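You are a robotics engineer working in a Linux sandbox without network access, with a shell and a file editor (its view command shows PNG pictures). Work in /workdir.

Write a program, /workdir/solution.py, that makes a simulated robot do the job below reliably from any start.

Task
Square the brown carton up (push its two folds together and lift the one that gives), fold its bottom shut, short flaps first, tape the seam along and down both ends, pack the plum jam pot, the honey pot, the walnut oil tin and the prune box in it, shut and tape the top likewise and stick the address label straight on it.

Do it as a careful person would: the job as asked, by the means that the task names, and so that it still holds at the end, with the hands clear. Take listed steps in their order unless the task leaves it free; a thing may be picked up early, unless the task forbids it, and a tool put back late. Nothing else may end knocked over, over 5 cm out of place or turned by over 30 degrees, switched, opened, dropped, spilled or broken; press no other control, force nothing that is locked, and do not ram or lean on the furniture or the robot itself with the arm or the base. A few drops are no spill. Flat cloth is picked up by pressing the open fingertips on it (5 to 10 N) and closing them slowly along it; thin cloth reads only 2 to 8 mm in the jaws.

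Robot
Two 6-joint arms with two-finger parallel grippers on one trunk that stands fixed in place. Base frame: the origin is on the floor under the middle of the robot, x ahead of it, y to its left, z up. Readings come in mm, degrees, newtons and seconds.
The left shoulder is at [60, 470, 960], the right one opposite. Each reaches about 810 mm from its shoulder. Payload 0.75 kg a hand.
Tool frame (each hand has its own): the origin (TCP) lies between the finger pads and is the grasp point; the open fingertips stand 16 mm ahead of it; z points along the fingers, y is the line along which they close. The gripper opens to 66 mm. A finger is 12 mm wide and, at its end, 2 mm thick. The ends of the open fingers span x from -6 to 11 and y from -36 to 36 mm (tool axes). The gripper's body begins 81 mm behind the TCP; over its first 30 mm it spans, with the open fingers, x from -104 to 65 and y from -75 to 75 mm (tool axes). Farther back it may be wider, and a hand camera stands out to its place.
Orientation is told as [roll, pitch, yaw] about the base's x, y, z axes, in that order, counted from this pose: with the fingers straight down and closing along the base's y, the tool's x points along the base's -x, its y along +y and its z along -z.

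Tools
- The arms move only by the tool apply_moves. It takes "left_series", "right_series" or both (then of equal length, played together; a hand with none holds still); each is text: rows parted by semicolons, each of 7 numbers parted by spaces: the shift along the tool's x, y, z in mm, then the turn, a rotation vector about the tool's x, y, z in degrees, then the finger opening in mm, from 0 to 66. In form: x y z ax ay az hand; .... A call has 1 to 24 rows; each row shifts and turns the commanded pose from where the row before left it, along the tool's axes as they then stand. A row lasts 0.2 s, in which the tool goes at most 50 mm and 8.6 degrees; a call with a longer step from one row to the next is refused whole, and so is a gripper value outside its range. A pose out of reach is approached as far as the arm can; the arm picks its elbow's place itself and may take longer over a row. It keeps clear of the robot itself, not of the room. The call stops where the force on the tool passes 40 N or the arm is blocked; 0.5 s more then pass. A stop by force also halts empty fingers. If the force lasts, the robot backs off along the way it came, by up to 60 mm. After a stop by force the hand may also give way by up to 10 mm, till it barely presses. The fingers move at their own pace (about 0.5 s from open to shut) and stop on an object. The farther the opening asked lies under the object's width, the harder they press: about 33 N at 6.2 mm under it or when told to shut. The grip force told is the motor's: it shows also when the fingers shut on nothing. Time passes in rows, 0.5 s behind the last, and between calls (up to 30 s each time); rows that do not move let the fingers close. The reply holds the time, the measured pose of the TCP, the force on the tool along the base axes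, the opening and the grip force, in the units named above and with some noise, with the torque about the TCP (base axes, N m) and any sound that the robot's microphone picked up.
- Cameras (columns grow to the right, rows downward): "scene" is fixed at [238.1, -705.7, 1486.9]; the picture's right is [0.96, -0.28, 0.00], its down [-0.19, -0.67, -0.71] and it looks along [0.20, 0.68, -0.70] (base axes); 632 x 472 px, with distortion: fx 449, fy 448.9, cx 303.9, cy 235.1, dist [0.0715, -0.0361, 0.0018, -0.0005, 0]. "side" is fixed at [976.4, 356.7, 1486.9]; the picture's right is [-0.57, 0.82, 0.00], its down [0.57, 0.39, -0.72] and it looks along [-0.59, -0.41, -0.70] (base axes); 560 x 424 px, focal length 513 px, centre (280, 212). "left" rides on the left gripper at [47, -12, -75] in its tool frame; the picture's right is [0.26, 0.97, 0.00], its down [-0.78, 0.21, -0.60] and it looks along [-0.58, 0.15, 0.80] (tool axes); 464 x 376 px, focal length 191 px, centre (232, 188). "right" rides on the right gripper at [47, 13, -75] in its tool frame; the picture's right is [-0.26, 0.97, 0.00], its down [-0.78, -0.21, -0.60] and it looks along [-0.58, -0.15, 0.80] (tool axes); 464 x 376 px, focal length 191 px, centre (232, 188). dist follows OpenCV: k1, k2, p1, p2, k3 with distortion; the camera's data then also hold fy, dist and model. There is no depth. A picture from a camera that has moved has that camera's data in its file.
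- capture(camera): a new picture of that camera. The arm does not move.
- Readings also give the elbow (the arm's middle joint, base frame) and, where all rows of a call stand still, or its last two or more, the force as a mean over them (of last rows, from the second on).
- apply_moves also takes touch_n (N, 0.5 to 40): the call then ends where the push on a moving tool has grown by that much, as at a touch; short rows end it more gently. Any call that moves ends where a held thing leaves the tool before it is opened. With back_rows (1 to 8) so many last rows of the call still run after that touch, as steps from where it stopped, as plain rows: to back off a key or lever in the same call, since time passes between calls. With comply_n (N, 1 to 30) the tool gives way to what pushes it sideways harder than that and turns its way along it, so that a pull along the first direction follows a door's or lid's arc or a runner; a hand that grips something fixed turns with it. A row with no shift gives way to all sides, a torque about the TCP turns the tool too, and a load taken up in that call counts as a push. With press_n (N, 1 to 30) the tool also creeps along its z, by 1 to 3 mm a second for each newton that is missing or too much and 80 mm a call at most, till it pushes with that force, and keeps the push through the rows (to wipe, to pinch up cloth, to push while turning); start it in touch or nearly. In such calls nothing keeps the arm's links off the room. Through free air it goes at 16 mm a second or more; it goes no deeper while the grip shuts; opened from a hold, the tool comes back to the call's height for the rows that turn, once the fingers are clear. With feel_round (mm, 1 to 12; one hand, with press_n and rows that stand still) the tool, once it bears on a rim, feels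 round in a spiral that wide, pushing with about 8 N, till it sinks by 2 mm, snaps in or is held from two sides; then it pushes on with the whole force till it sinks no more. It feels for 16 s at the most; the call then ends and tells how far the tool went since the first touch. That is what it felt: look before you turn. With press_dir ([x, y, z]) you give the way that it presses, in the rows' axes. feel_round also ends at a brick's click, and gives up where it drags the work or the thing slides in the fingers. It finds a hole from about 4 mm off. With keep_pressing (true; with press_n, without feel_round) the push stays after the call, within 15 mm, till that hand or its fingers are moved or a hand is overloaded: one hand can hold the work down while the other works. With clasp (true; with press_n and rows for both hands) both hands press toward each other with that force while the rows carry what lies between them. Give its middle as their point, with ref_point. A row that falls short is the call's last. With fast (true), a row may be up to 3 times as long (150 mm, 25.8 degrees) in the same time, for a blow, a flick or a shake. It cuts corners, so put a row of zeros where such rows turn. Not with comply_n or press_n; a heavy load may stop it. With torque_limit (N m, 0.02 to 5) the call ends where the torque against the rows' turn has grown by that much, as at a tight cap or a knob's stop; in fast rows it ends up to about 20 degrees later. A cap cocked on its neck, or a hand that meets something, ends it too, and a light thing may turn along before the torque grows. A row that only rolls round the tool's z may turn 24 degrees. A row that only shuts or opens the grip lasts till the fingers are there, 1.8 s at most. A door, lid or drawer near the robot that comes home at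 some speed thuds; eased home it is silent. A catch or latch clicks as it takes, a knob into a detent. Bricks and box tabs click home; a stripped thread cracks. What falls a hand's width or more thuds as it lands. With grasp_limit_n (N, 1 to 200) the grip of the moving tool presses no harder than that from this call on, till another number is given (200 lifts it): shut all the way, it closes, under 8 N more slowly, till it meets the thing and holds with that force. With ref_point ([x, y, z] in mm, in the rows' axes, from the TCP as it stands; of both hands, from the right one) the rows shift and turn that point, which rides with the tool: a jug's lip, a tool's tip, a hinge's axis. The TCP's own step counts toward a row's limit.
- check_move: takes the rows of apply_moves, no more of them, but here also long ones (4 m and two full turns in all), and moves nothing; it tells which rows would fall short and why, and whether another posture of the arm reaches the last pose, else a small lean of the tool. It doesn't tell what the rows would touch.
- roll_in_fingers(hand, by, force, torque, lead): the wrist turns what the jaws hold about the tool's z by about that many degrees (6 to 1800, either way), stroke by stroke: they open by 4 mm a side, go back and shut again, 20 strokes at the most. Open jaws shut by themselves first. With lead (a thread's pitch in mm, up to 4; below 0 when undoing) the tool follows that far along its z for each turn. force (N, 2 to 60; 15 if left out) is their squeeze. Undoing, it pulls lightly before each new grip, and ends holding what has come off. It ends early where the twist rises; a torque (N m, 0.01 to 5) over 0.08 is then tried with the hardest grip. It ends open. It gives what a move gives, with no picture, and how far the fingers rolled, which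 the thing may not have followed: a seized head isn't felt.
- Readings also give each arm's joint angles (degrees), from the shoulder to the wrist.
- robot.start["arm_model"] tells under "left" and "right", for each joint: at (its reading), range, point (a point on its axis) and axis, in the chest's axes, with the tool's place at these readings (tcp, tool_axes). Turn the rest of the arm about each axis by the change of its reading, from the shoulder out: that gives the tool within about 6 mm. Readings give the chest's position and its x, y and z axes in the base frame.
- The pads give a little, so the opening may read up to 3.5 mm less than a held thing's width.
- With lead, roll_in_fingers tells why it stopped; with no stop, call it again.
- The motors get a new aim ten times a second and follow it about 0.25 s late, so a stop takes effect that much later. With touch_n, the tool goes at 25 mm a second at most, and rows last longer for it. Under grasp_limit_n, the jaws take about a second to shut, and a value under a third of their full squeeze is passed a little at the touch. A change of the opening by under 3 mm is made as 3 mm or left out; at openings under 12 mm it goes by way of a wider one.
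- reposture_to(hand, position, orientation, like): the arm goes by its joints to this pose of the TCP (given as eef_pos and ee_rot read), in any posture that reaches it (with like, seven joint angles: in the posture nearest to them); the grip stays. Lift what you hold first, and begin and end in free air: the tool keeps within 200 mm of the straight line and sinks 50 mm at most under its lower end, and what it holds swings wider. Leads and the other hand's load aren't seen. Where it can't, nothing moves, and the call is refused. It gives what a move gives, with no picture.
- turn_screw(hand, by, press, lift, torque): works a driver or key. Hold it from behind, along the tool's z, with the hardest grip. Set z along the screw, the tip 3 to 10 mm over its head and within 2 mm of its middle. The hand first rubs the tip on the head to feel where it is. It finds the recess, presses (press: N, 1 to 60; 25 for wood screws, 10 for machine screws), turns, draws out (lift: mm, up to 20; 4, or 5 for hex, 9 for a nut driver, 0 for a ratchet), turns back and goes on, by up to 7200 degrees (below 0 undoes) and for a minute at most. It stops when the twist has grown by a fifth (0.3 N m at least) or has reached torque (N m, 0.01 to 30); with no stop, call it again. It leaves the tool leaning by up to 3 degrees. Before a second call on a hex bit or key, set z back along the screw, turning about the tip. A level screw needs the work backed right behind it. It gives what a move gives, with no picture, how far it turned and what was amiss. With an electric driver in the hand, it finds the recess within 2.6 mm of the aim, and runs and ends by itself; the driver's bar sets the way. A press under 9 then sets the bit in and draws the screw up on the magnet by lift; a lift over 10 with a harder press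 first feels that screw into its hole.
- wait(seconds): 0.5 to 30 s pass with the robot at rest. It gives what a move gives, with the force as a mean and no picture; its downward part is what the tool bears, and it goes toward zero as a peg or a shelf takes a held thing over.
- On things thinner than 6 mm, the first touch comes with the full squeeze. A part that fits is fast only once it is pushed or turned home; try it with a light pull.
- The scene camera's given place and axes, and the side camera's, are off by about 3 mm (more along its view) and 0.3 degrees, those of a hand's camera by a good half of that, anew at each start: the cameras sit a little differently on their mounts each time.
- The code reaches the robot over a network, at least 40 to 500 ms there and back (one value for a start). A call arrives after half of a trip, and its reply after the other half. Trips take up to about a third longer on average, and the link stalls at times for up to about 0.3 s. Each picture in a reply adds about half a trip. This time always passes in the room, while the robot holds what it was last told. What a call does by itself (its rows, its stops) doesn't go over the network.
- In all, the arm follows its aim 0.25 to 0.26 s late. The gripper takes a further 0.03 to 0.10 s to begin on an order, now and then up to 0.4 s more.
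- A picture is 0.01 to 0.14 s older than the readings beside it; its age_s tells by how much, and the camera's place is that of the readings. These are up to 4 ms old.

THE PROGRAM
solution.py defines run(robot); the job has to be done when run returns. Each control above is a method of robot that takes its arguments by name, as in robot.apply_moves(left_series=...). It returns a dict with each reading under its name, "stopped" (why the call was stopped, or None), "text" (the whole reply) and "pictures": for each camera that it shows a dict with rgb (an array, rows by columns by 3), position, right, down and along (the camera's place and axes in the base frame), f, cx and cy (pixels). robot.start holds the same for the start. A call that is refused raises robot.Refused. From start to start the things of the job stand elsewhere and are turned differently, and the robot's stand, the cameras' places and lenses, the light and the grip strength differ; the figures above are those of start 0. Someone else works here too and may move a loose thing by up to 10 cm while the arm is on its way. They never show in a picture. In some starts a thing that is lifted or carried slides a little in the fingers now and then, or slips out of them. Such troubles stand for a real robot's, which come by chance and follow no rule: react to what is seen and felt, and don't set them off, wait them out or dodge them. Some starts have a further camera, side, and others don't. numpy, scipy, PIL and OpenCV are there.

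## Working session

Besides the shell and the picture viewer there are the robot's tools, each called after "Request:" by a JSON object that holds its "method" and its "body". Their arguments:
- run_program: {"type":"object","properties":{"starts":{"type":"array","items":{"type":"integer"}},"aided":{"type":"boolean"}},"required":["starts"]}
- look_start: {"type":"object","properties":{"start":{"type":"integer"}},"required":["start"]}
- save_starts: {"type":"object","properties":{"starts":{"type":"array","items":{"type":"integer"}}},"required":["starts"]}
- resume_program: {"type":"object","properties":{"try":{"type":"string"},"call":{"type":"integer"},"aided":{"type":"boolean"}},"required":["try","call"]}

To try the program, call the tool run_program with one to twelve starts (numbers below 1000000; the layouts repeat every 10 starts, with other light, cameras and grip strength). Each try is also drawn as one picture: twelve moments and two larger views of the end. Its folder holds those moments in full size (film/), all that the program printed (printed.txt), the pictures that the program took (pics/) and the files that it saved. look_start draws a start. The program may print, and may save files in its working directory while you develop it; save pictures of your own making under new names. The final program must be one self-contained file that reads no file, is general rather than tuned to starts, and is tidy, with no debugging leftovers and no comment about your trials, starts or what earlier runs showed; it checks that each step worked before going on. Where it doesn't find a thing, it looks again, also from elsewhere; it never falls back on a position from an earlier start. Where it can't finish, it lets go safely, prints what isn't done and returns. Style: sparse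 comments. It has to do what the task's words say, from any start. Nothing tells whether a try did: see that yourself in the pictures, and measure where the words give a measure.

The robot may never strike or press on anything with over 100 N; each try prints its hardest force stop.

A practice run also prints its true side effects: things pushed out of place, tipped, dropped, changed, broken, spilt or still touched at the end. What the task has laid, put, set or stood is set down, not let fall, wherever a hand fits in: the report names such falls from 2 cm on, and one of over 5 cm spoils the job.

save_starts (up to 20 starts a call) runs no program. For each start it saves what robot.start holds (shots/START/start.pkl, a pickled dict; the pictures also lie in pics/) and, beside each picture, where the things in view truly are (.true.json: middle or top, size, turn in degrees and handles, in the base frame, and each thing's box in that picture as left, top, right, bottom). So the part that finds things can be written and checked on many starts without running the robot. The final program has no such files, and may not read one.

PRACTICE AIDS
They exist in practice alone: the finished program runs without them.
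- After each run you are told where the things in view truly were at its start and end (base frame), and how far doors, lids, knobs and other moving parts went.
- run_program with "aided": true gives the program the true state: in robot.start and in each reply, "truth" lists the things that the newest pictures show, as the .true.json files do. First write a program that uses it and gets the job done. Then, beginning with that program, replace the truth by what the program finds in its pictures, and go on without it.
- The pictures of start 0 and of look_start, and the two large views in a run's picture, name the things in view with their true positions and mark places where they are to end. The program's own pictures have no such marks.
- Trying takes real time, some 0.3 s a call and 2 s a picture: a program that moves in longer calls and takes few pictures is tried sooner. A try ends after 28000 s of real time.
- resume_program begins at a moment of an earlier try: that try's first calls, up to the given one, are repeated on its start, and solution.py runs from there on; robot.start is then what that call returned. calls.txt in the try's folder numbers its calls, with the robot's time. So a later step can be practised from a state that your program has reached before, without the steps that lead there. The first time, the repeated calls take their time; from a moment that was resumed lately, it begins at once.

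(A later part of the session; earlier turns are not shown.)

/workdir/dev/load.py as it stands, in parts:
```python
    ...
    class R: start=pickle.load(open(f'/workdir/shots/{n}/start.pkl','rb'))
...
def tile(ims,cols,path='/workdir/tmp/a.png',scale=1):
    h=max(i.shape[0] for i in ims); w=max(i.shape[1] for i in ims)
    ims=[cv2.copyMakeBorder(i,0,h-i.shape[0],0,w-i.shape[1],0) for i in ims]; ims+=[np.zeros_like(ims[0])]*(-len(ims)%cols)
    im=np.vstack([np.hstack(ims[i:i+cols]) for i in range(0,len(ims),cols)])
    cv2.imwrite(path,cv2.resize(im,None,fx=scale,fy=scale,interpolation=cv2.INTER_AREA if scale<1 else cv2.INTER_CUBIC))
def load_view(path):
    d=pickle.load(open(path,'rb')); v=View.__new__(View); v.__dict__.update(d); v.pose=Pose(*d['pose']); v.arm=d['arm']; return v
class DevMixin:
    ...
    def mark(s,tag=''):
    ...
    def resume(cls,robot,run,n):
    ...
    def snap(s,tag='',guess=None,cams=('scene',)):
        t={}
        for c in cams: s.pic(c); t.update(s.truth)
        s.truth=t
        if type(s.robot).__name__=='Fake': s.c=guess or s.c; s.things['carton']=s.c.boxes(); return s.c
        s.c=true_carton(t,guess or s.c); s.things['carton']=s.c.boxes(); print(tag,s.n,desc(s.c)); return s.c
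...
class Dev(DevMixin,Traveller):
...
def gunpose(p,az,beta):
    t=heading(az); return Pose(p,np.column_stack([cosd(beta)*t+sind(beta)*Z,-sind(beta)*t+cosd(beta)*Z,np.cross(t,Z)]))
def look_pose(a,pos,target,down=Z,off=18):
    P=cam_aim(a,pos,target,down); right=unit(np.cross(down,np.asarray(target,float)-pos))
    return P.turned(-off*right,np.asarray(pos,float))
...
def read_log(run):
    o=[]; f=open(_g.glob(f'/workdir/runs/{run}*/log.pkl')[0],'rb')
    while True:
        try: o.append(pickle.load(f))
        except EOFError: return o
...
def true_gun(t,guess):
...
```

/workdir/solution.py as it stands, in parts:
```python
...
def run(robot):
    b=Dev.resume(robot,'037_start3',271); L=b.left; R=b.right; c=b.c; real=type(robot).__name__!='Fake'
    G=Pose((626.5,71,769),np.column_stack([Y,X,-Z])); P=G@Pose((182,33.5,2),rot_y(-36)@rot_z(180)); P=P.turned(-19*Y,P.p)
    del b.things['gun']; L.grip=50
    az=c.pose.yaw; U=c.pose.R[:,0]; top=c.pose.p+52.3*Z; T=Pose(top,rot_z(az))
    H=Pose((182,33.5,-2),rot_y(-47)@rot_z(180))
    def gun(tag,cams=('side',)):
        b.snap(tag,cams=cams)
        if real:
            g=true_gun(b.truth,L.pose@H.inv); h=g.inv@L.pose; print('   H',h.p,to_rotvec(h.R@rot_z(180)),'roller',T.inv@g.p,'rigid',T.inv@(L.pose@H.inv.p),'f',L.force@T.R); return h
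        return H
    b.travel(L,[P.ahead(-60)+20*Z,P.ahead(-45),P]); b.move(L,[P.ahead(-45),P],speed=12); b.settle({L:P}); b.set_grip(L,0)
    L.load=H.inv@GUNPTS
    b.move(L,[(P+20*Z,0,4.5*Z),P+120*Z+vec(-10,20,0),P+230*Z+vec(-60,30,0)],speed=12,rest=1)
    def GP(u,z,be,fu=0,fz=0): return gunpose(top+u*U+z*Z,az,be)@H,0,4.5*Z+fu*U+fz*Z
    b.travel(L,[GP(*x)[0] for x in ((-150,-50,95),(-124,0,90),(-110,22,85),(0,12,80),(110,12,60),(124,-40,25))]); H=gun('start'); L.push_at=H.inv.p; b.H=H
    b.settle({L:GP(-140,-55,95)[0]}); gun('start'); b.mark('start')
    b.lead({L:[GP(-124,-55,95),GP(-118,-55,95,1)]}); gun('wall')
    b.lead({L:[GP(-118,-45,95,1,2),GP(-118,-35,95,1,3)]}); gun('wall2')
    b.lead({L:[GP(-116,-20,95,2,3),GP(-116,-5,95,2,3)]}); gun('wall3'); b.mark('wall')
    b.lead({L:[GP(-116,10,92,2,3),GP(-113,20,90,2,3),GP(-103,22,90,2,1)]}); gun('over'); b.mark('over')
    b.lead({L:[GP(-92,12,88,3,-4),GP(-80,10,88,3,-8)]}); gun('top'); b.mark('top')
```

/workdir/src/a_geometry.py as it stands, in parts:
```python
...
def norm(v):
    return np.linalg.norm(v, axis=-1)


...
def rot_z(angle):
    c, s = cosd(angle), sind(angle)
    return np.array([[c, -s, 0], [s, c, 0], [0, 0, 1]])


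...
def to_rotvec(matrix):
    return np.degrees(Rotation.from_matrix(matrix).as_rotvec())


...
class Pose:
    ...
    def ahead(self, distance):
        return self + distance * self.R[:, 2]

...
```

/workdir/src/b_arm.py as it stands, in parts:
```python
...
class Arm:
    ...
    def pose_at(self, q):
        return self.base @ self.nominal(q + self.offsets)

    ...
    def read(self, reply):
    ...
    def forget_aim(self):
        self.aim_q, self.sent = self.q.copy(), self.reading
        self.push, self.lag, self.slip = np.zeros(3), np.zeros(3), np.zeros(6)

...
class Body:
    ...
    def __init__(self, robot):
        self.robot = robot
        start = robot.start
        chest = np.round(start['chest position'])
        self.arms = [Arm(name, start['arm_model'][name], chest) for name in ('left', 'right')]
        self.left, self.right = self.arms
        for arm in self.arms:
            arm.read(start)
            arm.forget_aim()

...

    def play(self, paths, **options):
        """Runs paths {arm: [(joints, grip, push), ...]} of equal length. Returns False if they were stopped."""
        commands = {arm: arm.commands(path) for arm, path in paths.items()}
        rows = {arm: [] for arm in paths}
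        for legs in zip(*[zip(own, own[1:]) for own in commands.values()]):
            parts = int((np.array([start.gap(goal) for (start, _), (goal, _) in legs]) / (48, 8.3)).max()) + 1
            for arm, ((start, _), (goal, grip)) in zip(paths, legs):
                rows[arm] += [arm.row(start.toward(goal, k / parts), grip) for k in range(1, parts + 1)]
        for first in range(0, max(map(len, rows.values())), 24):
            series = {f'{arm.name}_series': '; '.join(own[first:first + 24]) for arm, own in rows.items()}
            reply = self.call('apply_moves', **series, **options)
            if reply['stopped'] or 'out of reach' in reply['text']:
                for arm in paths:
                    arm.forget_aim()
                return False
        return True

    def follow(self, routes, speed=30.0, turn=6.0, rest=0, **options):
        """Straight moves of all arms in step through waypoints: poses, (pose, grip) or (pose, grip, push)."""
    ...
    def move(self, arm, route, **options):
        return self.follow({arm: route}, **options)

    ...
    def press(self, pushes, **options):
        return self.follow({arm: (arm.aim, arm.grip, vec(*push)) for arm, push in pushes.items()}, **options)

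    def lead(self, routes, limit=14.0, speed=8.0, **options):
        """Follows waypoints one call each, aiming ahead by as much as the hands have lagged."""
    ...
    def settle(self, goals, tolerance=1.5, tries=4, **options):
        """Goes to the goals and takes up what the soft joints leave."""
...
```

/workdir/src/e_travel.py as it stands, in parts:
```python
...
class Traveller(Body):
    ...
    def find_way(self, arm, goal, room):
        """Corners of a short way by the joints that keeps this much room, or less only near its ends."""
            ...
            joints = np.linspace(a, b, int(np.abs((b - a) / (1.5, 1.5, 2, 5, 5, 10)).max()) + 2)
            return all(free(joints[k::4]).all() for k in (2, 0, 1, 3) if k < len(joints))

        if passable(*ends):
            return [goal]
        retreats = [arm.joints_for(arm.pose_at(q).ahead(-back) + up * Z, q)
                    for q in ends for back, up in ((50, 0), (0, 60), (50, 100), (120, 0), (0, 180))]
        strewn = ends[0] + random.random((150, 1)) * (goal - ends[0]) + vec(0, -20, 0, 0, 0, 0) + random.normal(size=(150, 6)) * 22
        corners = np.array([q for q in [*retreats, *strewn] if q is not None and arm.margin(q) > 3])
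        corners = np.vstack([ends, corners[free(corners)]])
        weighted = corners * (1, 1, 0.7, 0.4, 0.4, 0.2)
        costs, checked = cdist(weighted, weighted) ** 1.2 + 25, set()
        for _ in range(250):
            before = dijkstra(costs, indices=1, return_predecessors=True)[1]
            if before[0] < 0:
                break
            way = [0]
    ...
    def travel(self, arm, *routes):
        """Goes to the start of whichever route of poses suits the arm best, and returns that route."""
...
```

```bash
cd /workdir && python - <<'EOF'
exec(open('/workdir/dev/load.py').read())
b=Dev.resume(None,'037_start3',271); L=b.left
for n,t,s,(l,r) in read_log('040'): print(n,s,L.pose_at(l[0]).p,L.pose_at(l[1]).p,l[0].round(),l[2],l[3],l[4],r[2])
print()
for n,t,s,(l,r) in read_log('038')[:16]: print(n,s,L.pose_at(l[0]).p,L.pose_at(l[1]).p,l[0].round(),l[2],l[3],l[4])
EOF
tail -3 runs/040_start3/calls.txt | cut -c1-400
```

```text
272 False [ 397.9  122.3 1009.2] [ 420.3  128.3 1039.6] [ 42.   5. 103.  14.  39. 109.] [-7.1  4.8 -1.7] [ 0.1 -0.2 -0. ] 50.3 [-3.5 -4.2 15.2]
273 False [ 416.4  121.5 1033.3] [ 420.3  128.3 1039.6] [ 38.   5. 100.  26.  40. 114.] [-7.3  6.4 -2.5] [-0.1 -0.3  0.1] 50.3 [-4.4 -3.5 15.6]
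274 False [643.8 280.  825.5] [644.2 288.3 832.9] [ 9. 52. 62. 42. 55. 67.] [-16.9   2.2   2.8] [ 0.2 -0.3  0.2] 50.3 [-3.4 -3.  14.7]
275 False [658.3 244.  761.5] [660. 253. 767.] [12. 63. 52. 42. 52. 69.] [-18.    5.3   8.2] [-0.1  0.4 -0.2] 50.3 [-2.2 -2.1 15.8]
276 False [658.7 244.1 761.9] [660. 253. 767.] [12. 63. 52. 42. 52. 69.] [-17.7   5.4   8.5] [-0.2  0.4 -0.2] 50.7 [-2.9 -2.6 15.6]
277 False [657.7 243.7 761.3] [660.9 259.2 770.6] [12. 63. 52. 42. 52. 68.] [17.6 -3.5 -5. ] [ 0.   0.2 -0.1] 49.6 [-2.8 -3.4 15.2]
278 False [660.2 253.5 767.6] [662.3 264.9 774. ] [11. 63. 52. 42. 53. 68.] [16.  -2.7 -8.3] [-0.1  0.3 -0.2] 50.3 [-1.7 -3.3 15.8]
279 False [660.6 253.5 769.1] [662.3 264.9 774. ] [11. 63. 52. 42. 53. 69.] [10.2 -2.  -3.6] [-0.   0.3 -0.1] 22.8 [-2.6 -2.6 15.7]
280 True [646.6 252.7 797.5] [600. 283. 997.] [12. 57. 56. 40. 55. 72.] [-12.2   2.4  -0.1] [ 0.1  0.3 -0.1] 21.8 [ 0.  -0.1  2.4]

272 False [ 315.6  106.2 1033.8] [ 318.   111.7 1040.1] [ 65.  -4. 111. -41.  42.  57.] [ 0.9 -1.9 -6.6] [-0.2 -0.2 -0.2] 50.3
273 False [611.5 330.8 922.4] [611.4 340.7 930.1] [ 4. 35. 72. 36. 62. 70.] [-14.6   1.2  -0.4] [ 0.2 -0.3  0.1] 50.3
274 False [640.6 259.5 830.3] [643.8 273.6 836. ] [12. 51. 62. 38. 54. 72.] [-11.9   2.4   3.9] [ 0.1  0.3 -0.2] 50.3
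275 False [659.2 236.6 761.6] [660. 240. 769.] [14. 63. 51. 39. 51. 73.] [-17.9   6.8   7. ] [-0.1  0.3 -0.2] 50.3
276 False [658.9 235.5 761.1] [660. 240. 769.] [14. 63. 51. 39. 51. 73.] [-17.5   6.1   6.8] [-0.1  0.3 -0.1] 50.3
277 False [657.4 235.4 761.6] [660.8 243.2 774.5] [14. 63. 51. 38. 51. 73.] [-5.5  2.4 -3.4] [-0.1 -0.3  0.3] 50.3
278 False [660.1 236.2 771.3] [662.6 246.4 779.7] [14. 62. 50. 38. 52. 74.] [ 5.9 -1.6 -8.2] [ 0.1 -0.3  0.2] 50.0
279 False [660.  236.6 771.9] [662.5 249.  778.1] [13. 62. 51. 38. 52. 73.] [20.4 -4.3 -6.8] [ 0.1 -0.  -0.1] 50.3
281 False [660.3 236.2 775.2] [662.5 249.  778.1] [13. 62. 51. 38. 52. 74.] [15.8 -3.8 -4.7] [0.1 0.1 0. ] 25.2
284 False [597.9 258.6 990.2] [600. 270. 999.] [12. 32. 66. 32. 66. 84.] [21.  -5.4 -6. ] [ 0.1 -0.2  0.2] 21.8
288 False [597.6 258.7 989.6] [600. 270. 999.] [12. 32. 66. 32. 66. 84.] [20.6 -5.  -5.2] [ 0.2 -0.1  0.1] 21.8
289 False [ 342.8   95.7 1552.9] [ 342.7   95.4 1555.8] [49.  6. 37. 20. 27. 57.] [ 2.8 -1.7 -4.3] [ 0.5  0.1 -0.2] 21.8
290 False [ 223.1  -64.4 1138.9] [ 227.   -60.8 1138.7] [ 83.  18.  62. -35.  68.  44.] [ 0.4  0.9 -0.2] [-0.2  0.1 -0.2] 21.8
291 False [ 290.3 -118.9 1056.1] [ 294.  -115.4 1055.4] [ 77.  33.  53. -33.  60.  41.] [-4.3 18.9 -8.5] [ 0.4 -0.1  0.2] 21.8
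292 False [ 290.6 -120.2 1056.2] [ 294.  -115.4 1055.4] [ 77.  34.  53. -33.  59.  41.] [-5.  18.5 -8. ] [ 0.4 -0.1  0.2] 21.8
293 False [ 289.5 -120.5 1050.7] [ 296.3 -112.1 1054.8] [ 77.  34.  54. -33.  59.  41.] [  4.4 -19.4   0. ] [0.4 0.1 0.2] 21.8
278 386.3 s apply_moves
279 387.3 s apply_moves
280 389.3 s apply_moves
```

```bash
cd /workdir && python - <<'EOF'
s=open('src/b_arm.py').read()
s=s.replace('''    def play(self, paths, **options):
        """Runs paths {arm: [(joints, grip, push), ...]} of equal length. Returns False if they were stopped."""
''','''    def play(self, paths, **options):
        """Runs paths {arm: [(joints, grip, push), ...]} of equal length. Returns False if something is in the way.

        Friction in a stretched arm can pass for a force, so a stopped path is taken up again while it makes headway."""
        held = {arm: [(arm.aim_q, arm.grip, arm.push)] for arm in self.arms if arm not in paths}
        for attempt in range(5):
            if self.send(paths, **options):
                return True
            if held:
                self.send(held)
            done = min(np.argmin([norm(q - arm.q) for q, _, _ in path]) for arm, path in paths.items())
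            if attempt and not done:
                break
            paths = {arm: path[done:] for arm, path in paths.items()}
        return False

    def send(self, paths, **options):
''').replace('''                for arm in paths:
                    arm.forget_aim()
                return False''','''                for arm in self.arms:
                    arm.forget_aim()
                return False''')
open('src/b_arm.py','w').write(s)
s=open('src/e_travel.py').read()
s=s.replace("        corners = np.array([q for q in [*retreats","        strewn[:, 4] = np.sign(goal[4]) * np.maximum(np.abs(strewn[:, 4]), 12)\n        corners = np.array([q for q in [*retreats")
open('src/e_travel.py','w').write(s)
EOF
sed -i 's/P.turned(-19\*Y/P.turned(-23*Y/; s/P+120\*Z+vec(-10,20,0),P+230\*Z+vec(-60,30,0)/P+120*Z,P+230*Z+vec(-40,30,0)/' solution.py; python dev/dry.py
```

```text
dry okcall 303 gap 24 palm [377. 186.] margin [41. 23.] q4 [63, 48]
call 305 gap 24 palm [377. 186.] margin [41. 23.] q4 [63, 48]
```

Request:
{"method": "resume_program", "body": {"try": "037_start3", "call": 271, "aided": true}}

```text
start 3: the program ran to its end; ended at 426 s after 40 calls; force stops 0; side effects: pk carton back bottom is still touched; pk carton front bottom is still touched; pk gun is still touched; picture: runs/041_start3/film.png
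truly, at the start (base frame, mm): brown carton middle [473.0, 35.0, 742.0], turned -90.0 degrees; plum jam pot middle [407.0, 255.0, 771.0], turned -152.0 degrees; brown carton inside top [428.0, 35.0, 818.0], turned -90.0 degrees; honey pot middle [384.0, 364.0, 771.0], turned 133.0 degrees; walnut oil tin middle [505.0, 248.0, 770.0], turned 145.0 degrees; prune box middle [498.0, 345.0, 760.0], turned 54.0 degrees; address label middle [410.0, -340.0, 815.0], turned -90.0 degrees; brown carton back bottom flap middle [384.0, -115.0, 751.0], turned to 0.0 degrees (shut 90.0, open 0.0); brown carton left bottom flap middle [388.0, 70.0, 748.0], turned to 0.0 degrees (shut 90.0, open 0.0); brown carton right bottom flap middle [388.0, -150.0, 744.0], turned to -0.0 degrees (shut 90.0, open 0.0); brown carton front bottom flap middle [384.0, 35.0, 742.0], turned to 0.0 degrees (shut 90.0, open 0.0); brown carton left wall middle [473.0, 70.0, 748.0], turned to 2.0 degrees (shut 90.0, open 0.0); brown carton back wall middle [473.0, -115.0, 751.0], turned to 178.0 degrees (shut 90.0, open 0.0); brown carton right wall middle [473.0, -150.0, 744.0], turned to 2.0 degrees (shut 90.0, open 0.0); brown carton left top flap middle [558.0, 70.0, 748.0], turned to 0.0 degrees (shut 90.0, open 0.0); red tape gun middle [677.0, 211.0, 769.0], turned -90.0 degrees
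truly, at the end (base frame, mm): brown carton middle [361.0, 78.0, 866.0], turned -131.0 degrees; plum jam pot middle [407.0, 256.0, 771.0], turned -153.0 degrees; brown carton inside top [419.0, 27.0, 911.0], turned -131.0 degrees; honey pot middle [384.0, 364.0, 771.0], turned 133.0 degrees; walnut oil tin middle [502.0, 276.0, 770.0], turned 138.0 degrees; prune box middle [499.0, 349.0, 760.0], turned 58.0 degrees; address label middle [410.0, -340.0, 815.0], turned -90.0 degrees; red tape gun middle [332.0, -68.0, 1072.0], turned -35.0 degrees; brown carton back bottom flap middle [444.0, -3.0, 917.0], turned to 90.3 degrees (shut 90.0, open 0.0); brown carton front bottom flap middle [390.0, 53.0, 917.0], turned to 90.4 degrees (shut 90.0, open 0.0); brown carton back wall middle [472.0, -28.0, 866.0], turned to 92.5 degrees (shut 90.0, open 0.0); brown carton right bottom flap middle [369.0, -32.0, 913.0], turned to 90.7 degrees (shut 90.0, open 0.0); brown carton back top flap middle [471.0, -27.0, 778.0], turned to 1.9 degrees (shut 90.0, open 0.0); brown carton right wall middle [343.0, -60.0, 866.0], turned to 87.5 degrees (shut 90.0, open 0.0); brown carton front top flap middle [361.0, 77.0, 778.0], turned to 0.4 degrees (shut 90.0, open 0.0); brown carton right top flap middle [343.0, -60.0, 781.0], turned to -0.3 degrees (shut 90.0, open 0.0)
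truly, parts that move: brown carton back bottom flap turns from 90 (shut) to 0 (open) degrees: 0 at the start, 0 to 90.3 on the way, 90.3 at the end; brown carton left bottom flap turns from 90 (shut) to 0 (open) degrees: 0 at the start, 0 to 0 on the way, 0 at the end; brown carton right bottom flap turns from 90 (shut) to 0 (open) degrees: -0 at the start, -0 to 90.7 on the way, 90.7 at the end; brown carton front bottom flap turns from 90 (shut) to 0 (open) degrees: 0 at the start, 0 to 90.4 on the way, 90.4 at the end; brown carton left wall turns from 90 (shut) to 0 (open) degrees: 2 at the start, 2 to 2 on the way, 2 at the end; brown carton back wall turns from 90 (shut) to 0 (open) degrees: 178 at the start, 92.5 to 178 on the way, 92.5 at the end; brown carton right wall turns from 90 (shut) to 0 (open) degrees: 2 at the start, 2 to 87.5 on the way, 87.5 at the end; brown carton left top flap turns from 90 (shut) to 0 (open) degrees: 0 at the start, 0 to 0 on the way, 0 at the end
start 286 p[416.4  24.9 866.4] az48.9 up[0.0, -0.0, -1.0] sh88 fb=90 bb=90 lb=93 rb=90
   H [183.8  32.5  -2.8] [ -3.  -51.5   2. ] roller [-160.7  -12.7  -53.4] rigid [-158.2    0.7  -51.8] f [12.7 16.2 -9.2]
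start 291 p[416.4  24.9 866.4] az48.9 up[0.0, -0.0, -1.0] sh88 fb=90 bb=90 lb=93 rb=90
   H [182.   33.2  -2.5] [ -5.6 -51.3   3. ] roller [-138.5    1.9  -53.7] rigid [-139.7   -0.4  -55.7] f [-18.1 -27.    1.9]
MARK start 292
wall 295 p[416.5  24.9 866.4] az48.9 up[-0.0, -0.0, -1.0] sh88 fb=90 bb=90 lb=93 rb=90
   H [182.4  33.   -2. ] [ -4.9 -51.6   2.7] roller [-126.1    4.4  -54.6] rigid [-127.3    2.9  -56.2] f [-19.7 -23.2   0.7]
wall2 298 p[416.5  24.9 866.4] az48.9 up[-0.0, -0.0, -1.0] sh88 fb=90 bb=90 lb=93 rb=90
   H [182.3  33.7  -3.1] [  0.2 -52.1   1.4] roller [-128.3   -6.4  -33.7] rigid [-126.3   -2.9  -34.8] f [  4.5  13.2 -11.5]
  >> 299 None ['heard: rip']
wall3 301 p[416.6  25.1 866.7] az48.9 up[-0.0, -0.0, -1.0] sh87 fb=90 bb=90 lb=93 rb=91
   H [182.8  33.8  -2. ] [ -2.4 -51.7   3.5] roller [-125.3   -2.6   -4.6] rigid [-121.6   -3.    -4.4] f [  9.1  20.4 -14.6]
MARK wall 302
  >> 303 None ['heard: rip']
over 306 p[416.6  24.9 866.4] az48.9 up[-0.0, -0.0, -1.0] sh88 fb=90 bb=90 lb=93 rb=91
   H [182.4  32.5  -2.7] [ -2.1 -52.    2.1] roller [-100.6   -4.1   18.4] rigid [-98.9  -2.3  17.2] f [-14.8 -26.2   6.4]
MARK over 307
  >> 308 None ['heard: rip']
top 310 p[416.6  24.9 866.4] az48.9 up[-0.0, -0.0, -1.0] sh88 fb=90 bb=90 lb=93 rb=91
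   H [182.5  32.4  -2.4] [ -4.3 -51.8   2.9] roller [-76.2  -0.4  12.8] rigid [-75.4  -0.7  11.6] f [ -9.2 -15.5  12.6]
MARK top 311
```

```bash
cd /workdir && cat > solution.py <<'EOF'
exec(open('/workdir/dev/load.py').read())
def run(robot):
    b=Dev.resume(robot,'041_start3',311); L=b.left; R=b.right; c=b.c; real=type(robot).__name__!='Fake'; H=b.H
    az=c.pose.yaw; U=c.pose.R[:,0]; top=c.pose.p+52.3*Z; T=Pose(top,rot_z(az))
    def gun(tag,cams=('side',)):
        b.snap(tag,cams=cams)
        if real:
            g=true_gun(b.truth,L.pose@H.inv); h=g.inv@L.pose; print('   H',h.p,to_rotvec(h.R@rot_z(180)),'roller',T.inv@g.p,'rigid',T.inv@(L.pose@H.inv.p),'f',L.force@T.R)
    def GP(u,z,be,fu=0,fz=0): return gunpose(top+u*U+z*Z,az,be)@H,0,4.5*Z+fu*U+fz*Z
    b.lead({L:GP(-72,10,88,1,-10)})
    b.press({R:0*Z}); b.settle({R:R.pose+20*Z},tolerance=6); b.move(R,R.aim.ahead(-60)+vec(50,-40,0)); gun('Rfree')
    b.travel(R,look_pose(R,vec(480,-190,1060),top,down=-Z)); gun('look',('right','side')); b.mark('look')
    b.lead({L:[GP(u,10,85,2,-10) for u in (-50,-25,0)]}); gun('mid',('right','side'))
    b.lead({L:[GP(u,10,be,2,-10) for u,be in ((30,80),(60,72),(90,65))]}); gun('end',('right','side')); b.mark('end')
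EOF
python dev/dry.py
```

```text
dry okcall 312 gap 22 palm [385. 186.] margin [36. 23.] q4 [69, 48]
call 313 gap 22 palm [385. 186.] margin [36. 23.] q4 [69, 48]
call 314 gap 23 palm [385. 206.] margin [36. 24.] q4 [69, 50]
```

Request:
{"method": "resume_program", "body": {"try": "041_start3", "call": 311, "aided": true}}

```text
start 3: the program ran to its end; ended at 457 s after 24 calls; force stops 0; side effects: pk gun is still touched; picture: runs/042_start3/film.png
truly, at the start (base frame, mm): brown carton middle [473.0, 35.0, 742.0], turned -90.0 degrees; plum jam pot middle [407.0, 255.0, 771.0], turned -152.0 degrees; brown carton inside top [428.0, 35.0, 818.0], turned -90.0 degrees; honey pot middle [384.0, 364.0, 771.0], turned 133.0 degrees; walnut oil tin middle [505.0, 248.0, 770.0], turned 145.0 degrees; prune box middle [498.0, 345.0, 760.0], turned 54.0 degrees; address label middle [410.0, -340.0, 815.0], turned -90.0 degrees; brown carton back bottom flap middle [384.0, -115.0, 751.0], turned to 0.0 degrees (shut 90.0, open 0.0); brown carton left bottom flap middle [388.0, 70.0, 748.0], turned to 0.0 degrees (shut 90.0, open 0.0); brown carton right bottom flap middle [388.0, -150.0, 744.0], turned to -0.0 degrees (shut 90.0, open 0.0); brown carton front bottom flap middle [384.0, 35.0, 742.0], turned to 0.0 degrees (shut 90.0, open 0.0); brown carton left wall middle [473.0, 70.0, 748.0], turned to 2.0 degrees (shut 90.0, open 0.0); brown carton back wall middle [473.0, -115.0, 751.0], turned to 178.0 degrees (shut 90.0, open 0.0); brown carton right wall middle [473.0, -150.0, 744.0], turned to 2.0 degrees (shut 90.0, open 0.0); brown carton left top flap middle [558.0, 70.0, 748.0], turned to 0.0 degrees (shut 90.0, open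 0.0); red tape gun middle [677.0, 211.0, 769.0], turned -90.0 degrees
truly, at the end (base frame, mm): brown carton middle [376.0, 68.0, 866.0], turned -141.0 degrees; plum jam pot middle [407.0, 256.0, 771.0], turned -153.0 degrees; brown carton inside top [424.0, 8.0, 911.0], turned -141.0 degrees; honey pot middle [384.0, 364.0, 771.0], turned 133.0 degrees; walnut oil tin middle [502.0, 276.0, 770.0], turned 138.0 degrees; prune box middle [499.0, 349.0, 760.0], turned 58.0 degrees; address label middle [410.0, -340.0, 815.0], turned -90.0 degrees; red tape gun middle [481.0, 108.0, 1077.0], turned -161.0 degrees; brown carton back bottom flap middle [451.0, -36.0, 946.0], turned to 41.4 degrees (shut 90.0, open 0.0); brown carton back wall middle [467.0, -56.0, 867.0], turned to 92.6 degrees (shut 90.0, open 0.0); brown carton right bottom flap middle [365.0, -41.0, 913.0], turned to 89.8 degrees (shut 90.0, open 0.0); brown carton right wall middle [334.0, -64.0, 867.0], turned to 87.4 degrees (shut 90.0, open 0.0); brown carton front bottom flap middle [400.0, 38.0, 918.0], turned to 88.0 degrees (shut 90.0, open 0.0); brown carton left bottom flap middle [478.0, 53.0, 911.0], turned to 93.1 degrees (shut 90.0, open 0.0); brown carton back top flap middle [467.0, -57.0, 778.0], turned to -1.2 degrees (shut 90.0, open 0.0); brown carton left wall middle [509.0, 76.0, 866.0], turned to 87.4 degrees (shut 90.0, open 0.0)
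truly, parts that move: brown carton back bottom flap turns from 90 (shut) to 0 (open) degrees: 0 at the start, 0 to 90.3 on the way, 41.4 at the end; brown carton left bottom flap turns from 90 (shut) to 0 (open) degrees: 0 at the start, 0 to 93.1 on the way, 93.1 at the end; brown carton right bottom flap turns from 90 (shut) to 0 (open) degrees: -0 at the start, -0 to 90.6 on the way, 89.8 at the end; brown carton front bottom flap turns from 90 (shut) to 0 (open) degrees: 0 at the start, 0 to 90.4 on the way, 88 at the end; brown carton left wall turns from 90 (shut) to 0 (open) degrees: 2 at the start, 2 to 87.5 on the way, 87.4 at the end; brown carton back wall turns from 90 (shut) to 0 (open) degrees: 178 at the start, 92.5 to 178 on the way, 92.6 at the end; brown carton right wall turns from 90 (shut) to 0 (open) degrees: 2 at the start, 2 to 87.5 on the way, 87.4 at the end; brown carton left top flap turns from 90 (shut) to 0 (open) degrees: 0 at the start, 0 to 0 on the way, 0 at the end
Rfree 318 p[424.    6.1 866.3] az41.1 up[0.0, -0.0, -1.0] sh88 fb=90 bt=2 bb=24 lb=93 rb=91
   H [181.1  32.7  -4.6] [  0.4 -40.5  -0.7] roller [-71.5  32.7  15.5] rigid [-77.5   2.4   9.8] f [ -6.2 -10.5   9.7]
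look 323 p[424.5   1.9 866.3] az38.7 up[0.0, -0.0, -1.0] sh88 fb=90 bb=41 lb=93 rb=91
   H [181.4  33.   -4.4] [ -1.7 -40.5   0.4] roller [-72.4  34.8  15.5] rigid [-77.9   3.   10.1] f [-2.8 -6.5  7.3]
MARK look 324
mid 329 p[423.5   3.  866.3] az38.7 up[0.0, -0.0, -1.0] sh88 fb=90 bb=41 lb=93 rb=91
   H [182.2  33.   -4.4] [  0.9 -40.6  -0.7] roller [ 8.7 28.5 14.7] rigid [ 3.1 -1.8 10.8] f [ -4.2 -11.   10.9]
end 334 p[421.5   5.8 866.3] az38.7 up[0.0, -0.0, -1.0] sh87 fb=88 bb=41 lb=93 rb=90
   H [180.5  33.9  -4.9] [ -0.5 -35.5   6. ] roller [81.8 44.9 16.4] rigid [90.2 -3.3  5. ] f [-1.2 -1.3  9.2]
MARK end 335
```

```bash
cd /workdir && python - <<'EOF'
exec(open('/workdir/dev/load.py').read())
ims=[]
for f in sorted(_g.glob('/workdir/runs/041_start3/v*.pkl'))[2:]+sorted(_g.glob('/workdir/runs/042_start3/v*.pkl')):
    v=load_view(f); im=v.rgb[:,:,::-1]
    ims.append(im if v.arm else cv2.resize(im[130:290,170:350],None,fx=2.5,fy=2.5,interpolation=cv2.INTER_CUBIC))
tile(ims,4,scale=.9)
EOF
```

```text
(no output)
```

View /workdir/tmp/a.png

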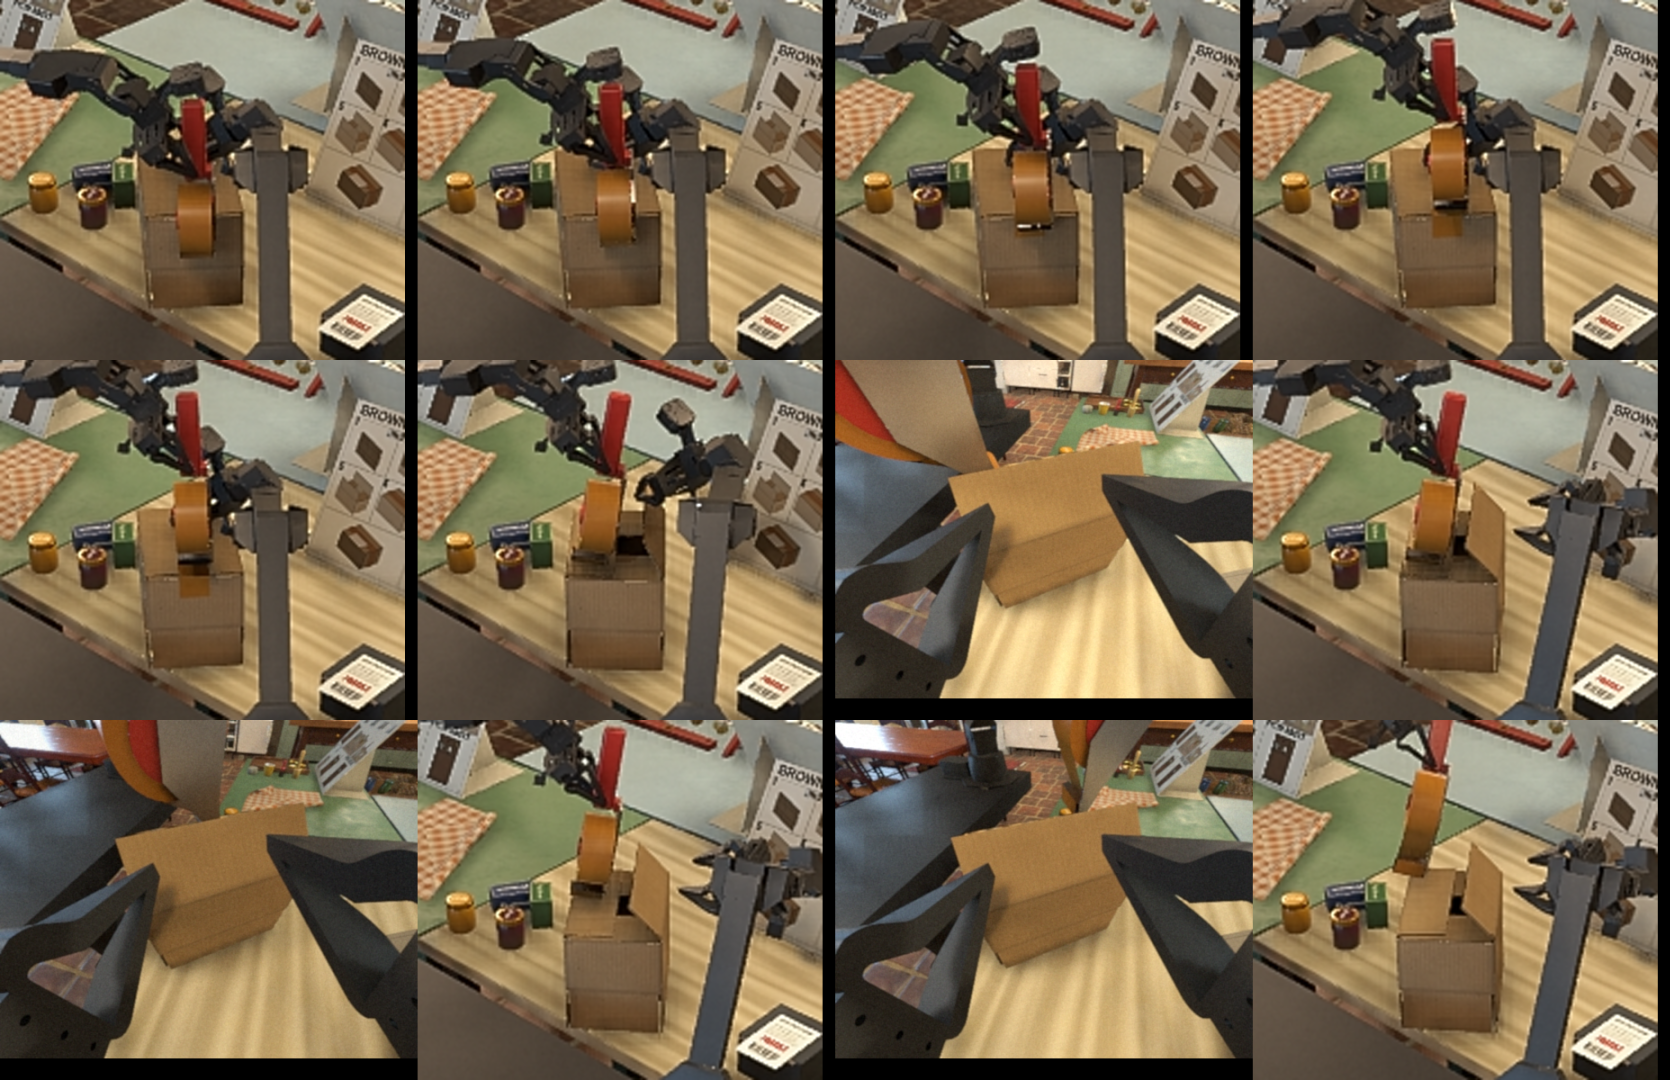

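```bash
cd /workdir && cat > solution.py <<'EOF'
exec(open('/workdir/dev/load.py').read())
def run(robot):
    b=Dev.resume(robot,'041_start3',311); L=b.left; R=b.right; c=b.c; real=type(robot).__name__!='Fake'; H=b.H
    az=c.pose.yaw; U=c.pose.R[:,0]; top=c.pose.p+52.3*Z; T=Pose(top,rot_z(az))
    def gun(tag,cams=('side',)):
        b.snap(tag,cams=cams)
        if real:
            g=true_gun(b.truth,L.pose@H.inv); h=g.inv@L.pose; print('   H',h.p,to_rotvec(h.R@rot_z(180)),'roller',T.inv@g.p,'rigid',T.inv@(L.pose@H.inv.p),'fz',L.force[2],'R',T.inv@(R.pose@TIP))
    def GP(u,z,be,fu=0,fz=0): return gunpose(top+u*U+z*Z,az,be)@H,0,4.5*Z+fu*U+fz*Z
    b.move(L,(L.aim,0,4.5*Z-15*Z),rest=1); gun('pressed')
    b.press({R:-5*Z},rest=1); gun('R5')
    b.press({R:0*Z},rest=1); gun('R0')
    for k in range(3): b.move(R,R.aim+12*Z,speed=6,rest=1); gun('up')
    b.move(R,R.aim+vec(60,-50,30)); gun('Rfree'); b.mark('free')
EOF
python dev/dry.py
```

```text
dry ok
```

Request:
{"method": "resume_program", "body": {"try": "041_start3", "call": 311, "aided": true}}

```text
start 3: the program ran to its end; ended at 437 s after 15 calls; force stops 0; side effects: pk gun is still touched; picture: runs/043_start3/film.png
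truly, at the start (base frame, mm): brown carton middle [473.0, 35.0, 742.0], turned -90.0 degrees; plum jam pot middle [407.0, 255.0, 771.0], turned -152.0 degrees; brown carton inside top [428.0, 35.0, 818.0], turned -90.0 degrees; honey pot middle [384.0, 364.0, 771.0], turned 133.0 degrees; walnut oil tin middle [505.0, 248.0, 770.0], turned 145.0 degrees; prune box middle [498.0, 345.0, 760.0], turned 54.0 degrees; address label middle [410.0, -340.0, 815.0], turned -90.0 degrees; brown carton back bottom flap middle [384.0, -115.0, 751.0], turned to 0.0 degrees (shut 90.0, open 0.0); brown carton left bottom flap middle [388.0, 70.0, 748.0], turned to 0.0 degrees (shut 90.0, open 0.0); brown carton right bottom flap middle [388.0, -150.0, 744.0], turned to -0.0 degrees (shut 90.0, open 0.0); brown carton front bottom flap middle [384.0, 35.0, 742.0], turned to 0.0 degrees (shut 90.0, open 0.0); brown carton left wall middle [473.0, 70.0, 748.0], turned to 2.0 degrees (shut 90.0, open 0.0); brown carton back wall middle [473.0, -115.0, 751.0], turned to 178.0 degrees (shut 90.0, open 0.0); brown carton right wall middle [473.0, -150.0, 744.0], turned to 2.0 degrees (shut 90.0, open 0.0); brown carton left top flap middle [558.0, 70.0, 748.0], turned to 0.0 degrees (shut 90.0, open 0.0); red tape gun middle [677.0, 211.0, 769.0], turned -90.0 degrees
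truly, at the end (base frame, mm): brown carton middle [359.0, 79.0, 866.0], turned -131.0 degrees; plum jam pot middle [407.0, 256.0, 771.0], turned -153.0 degrees; honey pot middle [384.0, 364.0, 771.0], turned 133.0 degrees; walnut oil tin middle [502.0, 276.0, 770.0], turned 138.0 degrees; prune box middle [499.0, 349.0, 760.0], turned 58.0 degrees; address label middle [410.0, -340.0, 815.0], turned -90.0 degrees; red tape gun middle [320.0, -65.0, 1070.0], turned 127.0 degrees; brown carton back bottom flap middle [447.0, -7.0, 940.0], turned to 53.3 degrees (shut 90.0, open 0.0); brown carton back wall middle [471.0, -27.0, 867.0], turned to 92.6 degrees (shut 90.0, open 0.0); brown carton front bottom flap middle [388.0, 54.0, 917.0], turned to 90.4 degrees (shut 90.0, open 0.0); brown carton right bottom flap middle [368.0, -31.0, 913.0], turned to 90.7 degrees (shut 90.0, open 0.0); brown carton right wall middle [341.0, -58.0, 866.0], turned to 87.4 degrees (shut 90.0, open 0.0); brown carton right top flap middle [341.0, -58.0, 781.0], turned to -0.3 degrees (shut 90.0, open 0.0); leaflet middle [834.0, -170.0, 873.0], turned -90.0 degrees; label feeder middle [436.0, -340.0, 777.0], turned -90.0 degrees
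truly, parts that move: brown carton back bottom flap turns from 90 (shut) to 0 (open) degrees: 0 at the start, 0 to 90.3 on the way, 53.3 at the end; brown carton left bottom flap turns from 90 (shut) to 0 (open) degrees: 0 at the start, 0 to 0 on the way, 0 at the end; brown carton right bottom flap turns from 90 (shut) to 0 (open) degrees: -0 at the start, -0 to 90.7 on the way, 90.7 at the end; brown carton front bottom flap turns from 90 (shut) to 0 (open) degrees: 0 at the start, 0 to 90.4 on the way, 90.4 at the end; brown carton left wall turns from 90 (shut) to 0 (open) degrees: 2 at the start, 2 to 2 on the way, 2 at the end; brown carton back wall turns from 90 (shut) to 0 (open) degrees: 178 at the start, 92.6 to 178 on the way, 92.6 at the end; brown carton right wall turns from 90 (shut) to 0 (open) degrees: 2 at the start, 2 to 87.4 on the way, 87.4 at the end; brown carton left top flap turns from 90 (shut) to 0 (open) degrees: 0 at the start, 0 to 0 on the way, 0 at the end
pressed 313 p[415.4  25.9 866.4] az49.0 up[0.0, -0.0, -1.0] sh87 fb=90 bb=90 lb=93 rb=91
   H [181.6  32.2  -5.1] [  0.3 -40.7  -1.6] roller [-75.8  34.8  15.1] rigid [-83.8   6.1   9.6] fz 7.5 R [69.5  0.3  3.7]
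R5 315 p[415.4  25.9 866.4] az49.0 up[0.0, -0.0, -1.0] sh87 fb=90 bb=89 lb=93 rb=91
   H [182.1  32.6  -4.6] [ -3.1 -40.7  -0.9] roller [-74.3  37.4  15.4] rigid [-84.8   6.4   9.6] fz 7.9 R [71.3 -0.7  5.1]
R0 317 p[415.4  25.9 866.4] az49.0 up[0.0, -0.0, -1.0] sh87 fb=90 bb=87 lb=93 rb=91
   H [182.2  32.5  -4.7] [ -0.5 -40.7  -1.4] roller [-76.   36.   14.7] rigid [-84.8   6.4   9.6] fz 7.9 R [72.1  0.4  7.4]
up 319 p[415.   26.  866.5] az48.9 up[0.0, 0.0, -1.0] sh87 fb=90 bb=60 lb=93 rb=91
   H [182.6  32.4  -5.7] [  2.5 -40.7  -3. ] roller [-75.7  33.1  14. ] rigid [-85.    6.4   9.6] fz 7.6 R [71.7 -4.4 29.3]
up 321 p[414.9  26.  866.5] az48.9 up[0.0, 0.0, -1.0] sh87 fb=90 bb=53 lb=93 rb=91
   H [181.6  33.5  -5.4] [  2.5 -40.8  -2.9] roller [-75.7  33.1  14. ] rigid [-85.9   6.8   8.6] fz 8.0 R [71.1 -2.3 39.1]
up 323 p[414.9  26.  866.5] az48.9 up[0.0, 0.0, -1.0] sh87 fb=90 bb=53 lb=93 rb=91
   H [181.5  33.   -4.7] [  0.1 -40.8  -2.5] roller [-74.4  35.   14.7] rigid [-85.9   6.8   8.6] fz 7.7 R [72.2 -0.2 50.9]
Rfree 325 p[414.9  26.  866.5] az48.9 up[0.0, 0.0, -1.0] sh87 fb=90 bb=53 lb=93 rb=91
   H [181.5  33.3  -4.8] [ -0.  -40.8  -2.5] roller [-74.4  35.   14.7] rigid [-86.5   7.    8.4] fz 6.9 R [ 72.7 -78.4  77.7]
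MARK free 326
```

```bash
cd /workdir && python - <<'EOF'
exec(open('/workdir/dev/load.py').read())
ims=[]
for f in sorted(_g.glob('/workdir/runs/041_start3/v*.pkl'))[-2:]+sorted(_g.glob('/workdir/runs/043_start3/v*.pkl'))[:6]:
    v=load_view(f); im=v.rgb[:,:,::-1]
    ims.append(im if v.arm else cv2.resize(im[160:260,215:295],None,fx=5,fy=5,interpolation=cv2.INTER_CUBIC))
tile(ims,4,scale=.9)
b=Dev.resume(None,'041_start3',311); L=b.left; T=Pose(b.c.pose.p+52.3*Z,rot_z(b.c.pose.yaw)); H=b.H
for n,t,s,(l,r) in read_log('041')[-8:]+read_log('043')[:2]:
    P=L.pose_at(l[0]); print(n,T.inv@P.p,T.inv@(P@H.inv.p),to_rotvec(T.R.T@(P@H.inv).R@gunpose(Z,0,88).R.T),l[2]@T.R,(l[3]@T.R).round(2).tolist(),l[4])
EOF
```

```text
302 [-168.6    3.9  175.5] [-121.3   -2.8   -5. ] [-0.8 -6.7 -1.8] [  8.4  20.9 -13.9] [-0.29, 0.67, 0.02] 21.8
303 [-132.3   -5.9  194.8] [-86.8 -13.7  13.9] [-1.3 -6.1 -1.4] [-3.4 -8.7 -6.7] [-0.23, 0.12, -0.18] 21.8
304 [-138.6    0.6  205. ] [-99.3  -7.2  22.7] [-1.3 -4.2 -1.2] [-10.9 -18.1   0.5] [-0.04, -0.23, 0.03] 21.8
305 [-136.9    3.2  199.8] [-99.   -2.1  17.1] [-0.5 -3.7 -1.3] [-14.8 -26.2   6.4] [0.2, -0.23, 0.09] 21.8
307 [-136.6    3.   199.9] [-98.4  -2.4  17.3] [-0.6 -3.8 -1.3] [ -9.5 -17.8   0.4] [-0.11, 0.06, -0.13] 21.8
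308 [-114.8    4.8  195.1] [-80.7  -0.8  11.7] [-0.7 -2.5 -1.2] [-10.6 -18.3   9.4] [0.31, -0.35, 0.14] 21.8
309 [-108.1    5.1  195.3] [-75.5  -0.6  11.5] [-0.7 -2.1 -1.4] [ -9.2 -15.5  12.6] [0.25, -0.38, 0.15] 21.8
311 [-108.1    5.1  195.3] [-75.5  -0.6  11.5] [-0.7 -2.1 -1.4] [ -8.8 -15.1  11.9] [0.2, -0.34, 0.13] 21.8
312 [-112.3    8.8  194.1] [-83.8   6.1   9.6] [ 0.2 -0.8 -1.5] [1.2 0.3 7.5] [-0.17, -0.79, -0.08] 21.8
314 [-113.2    9.2  194.1] [-84.8   6.4   9.6] [ 0.2 -0.8 -1.6] [ 2.3 -0.   7.9] [-0.05, -0.76, -0.07] 21.8
```

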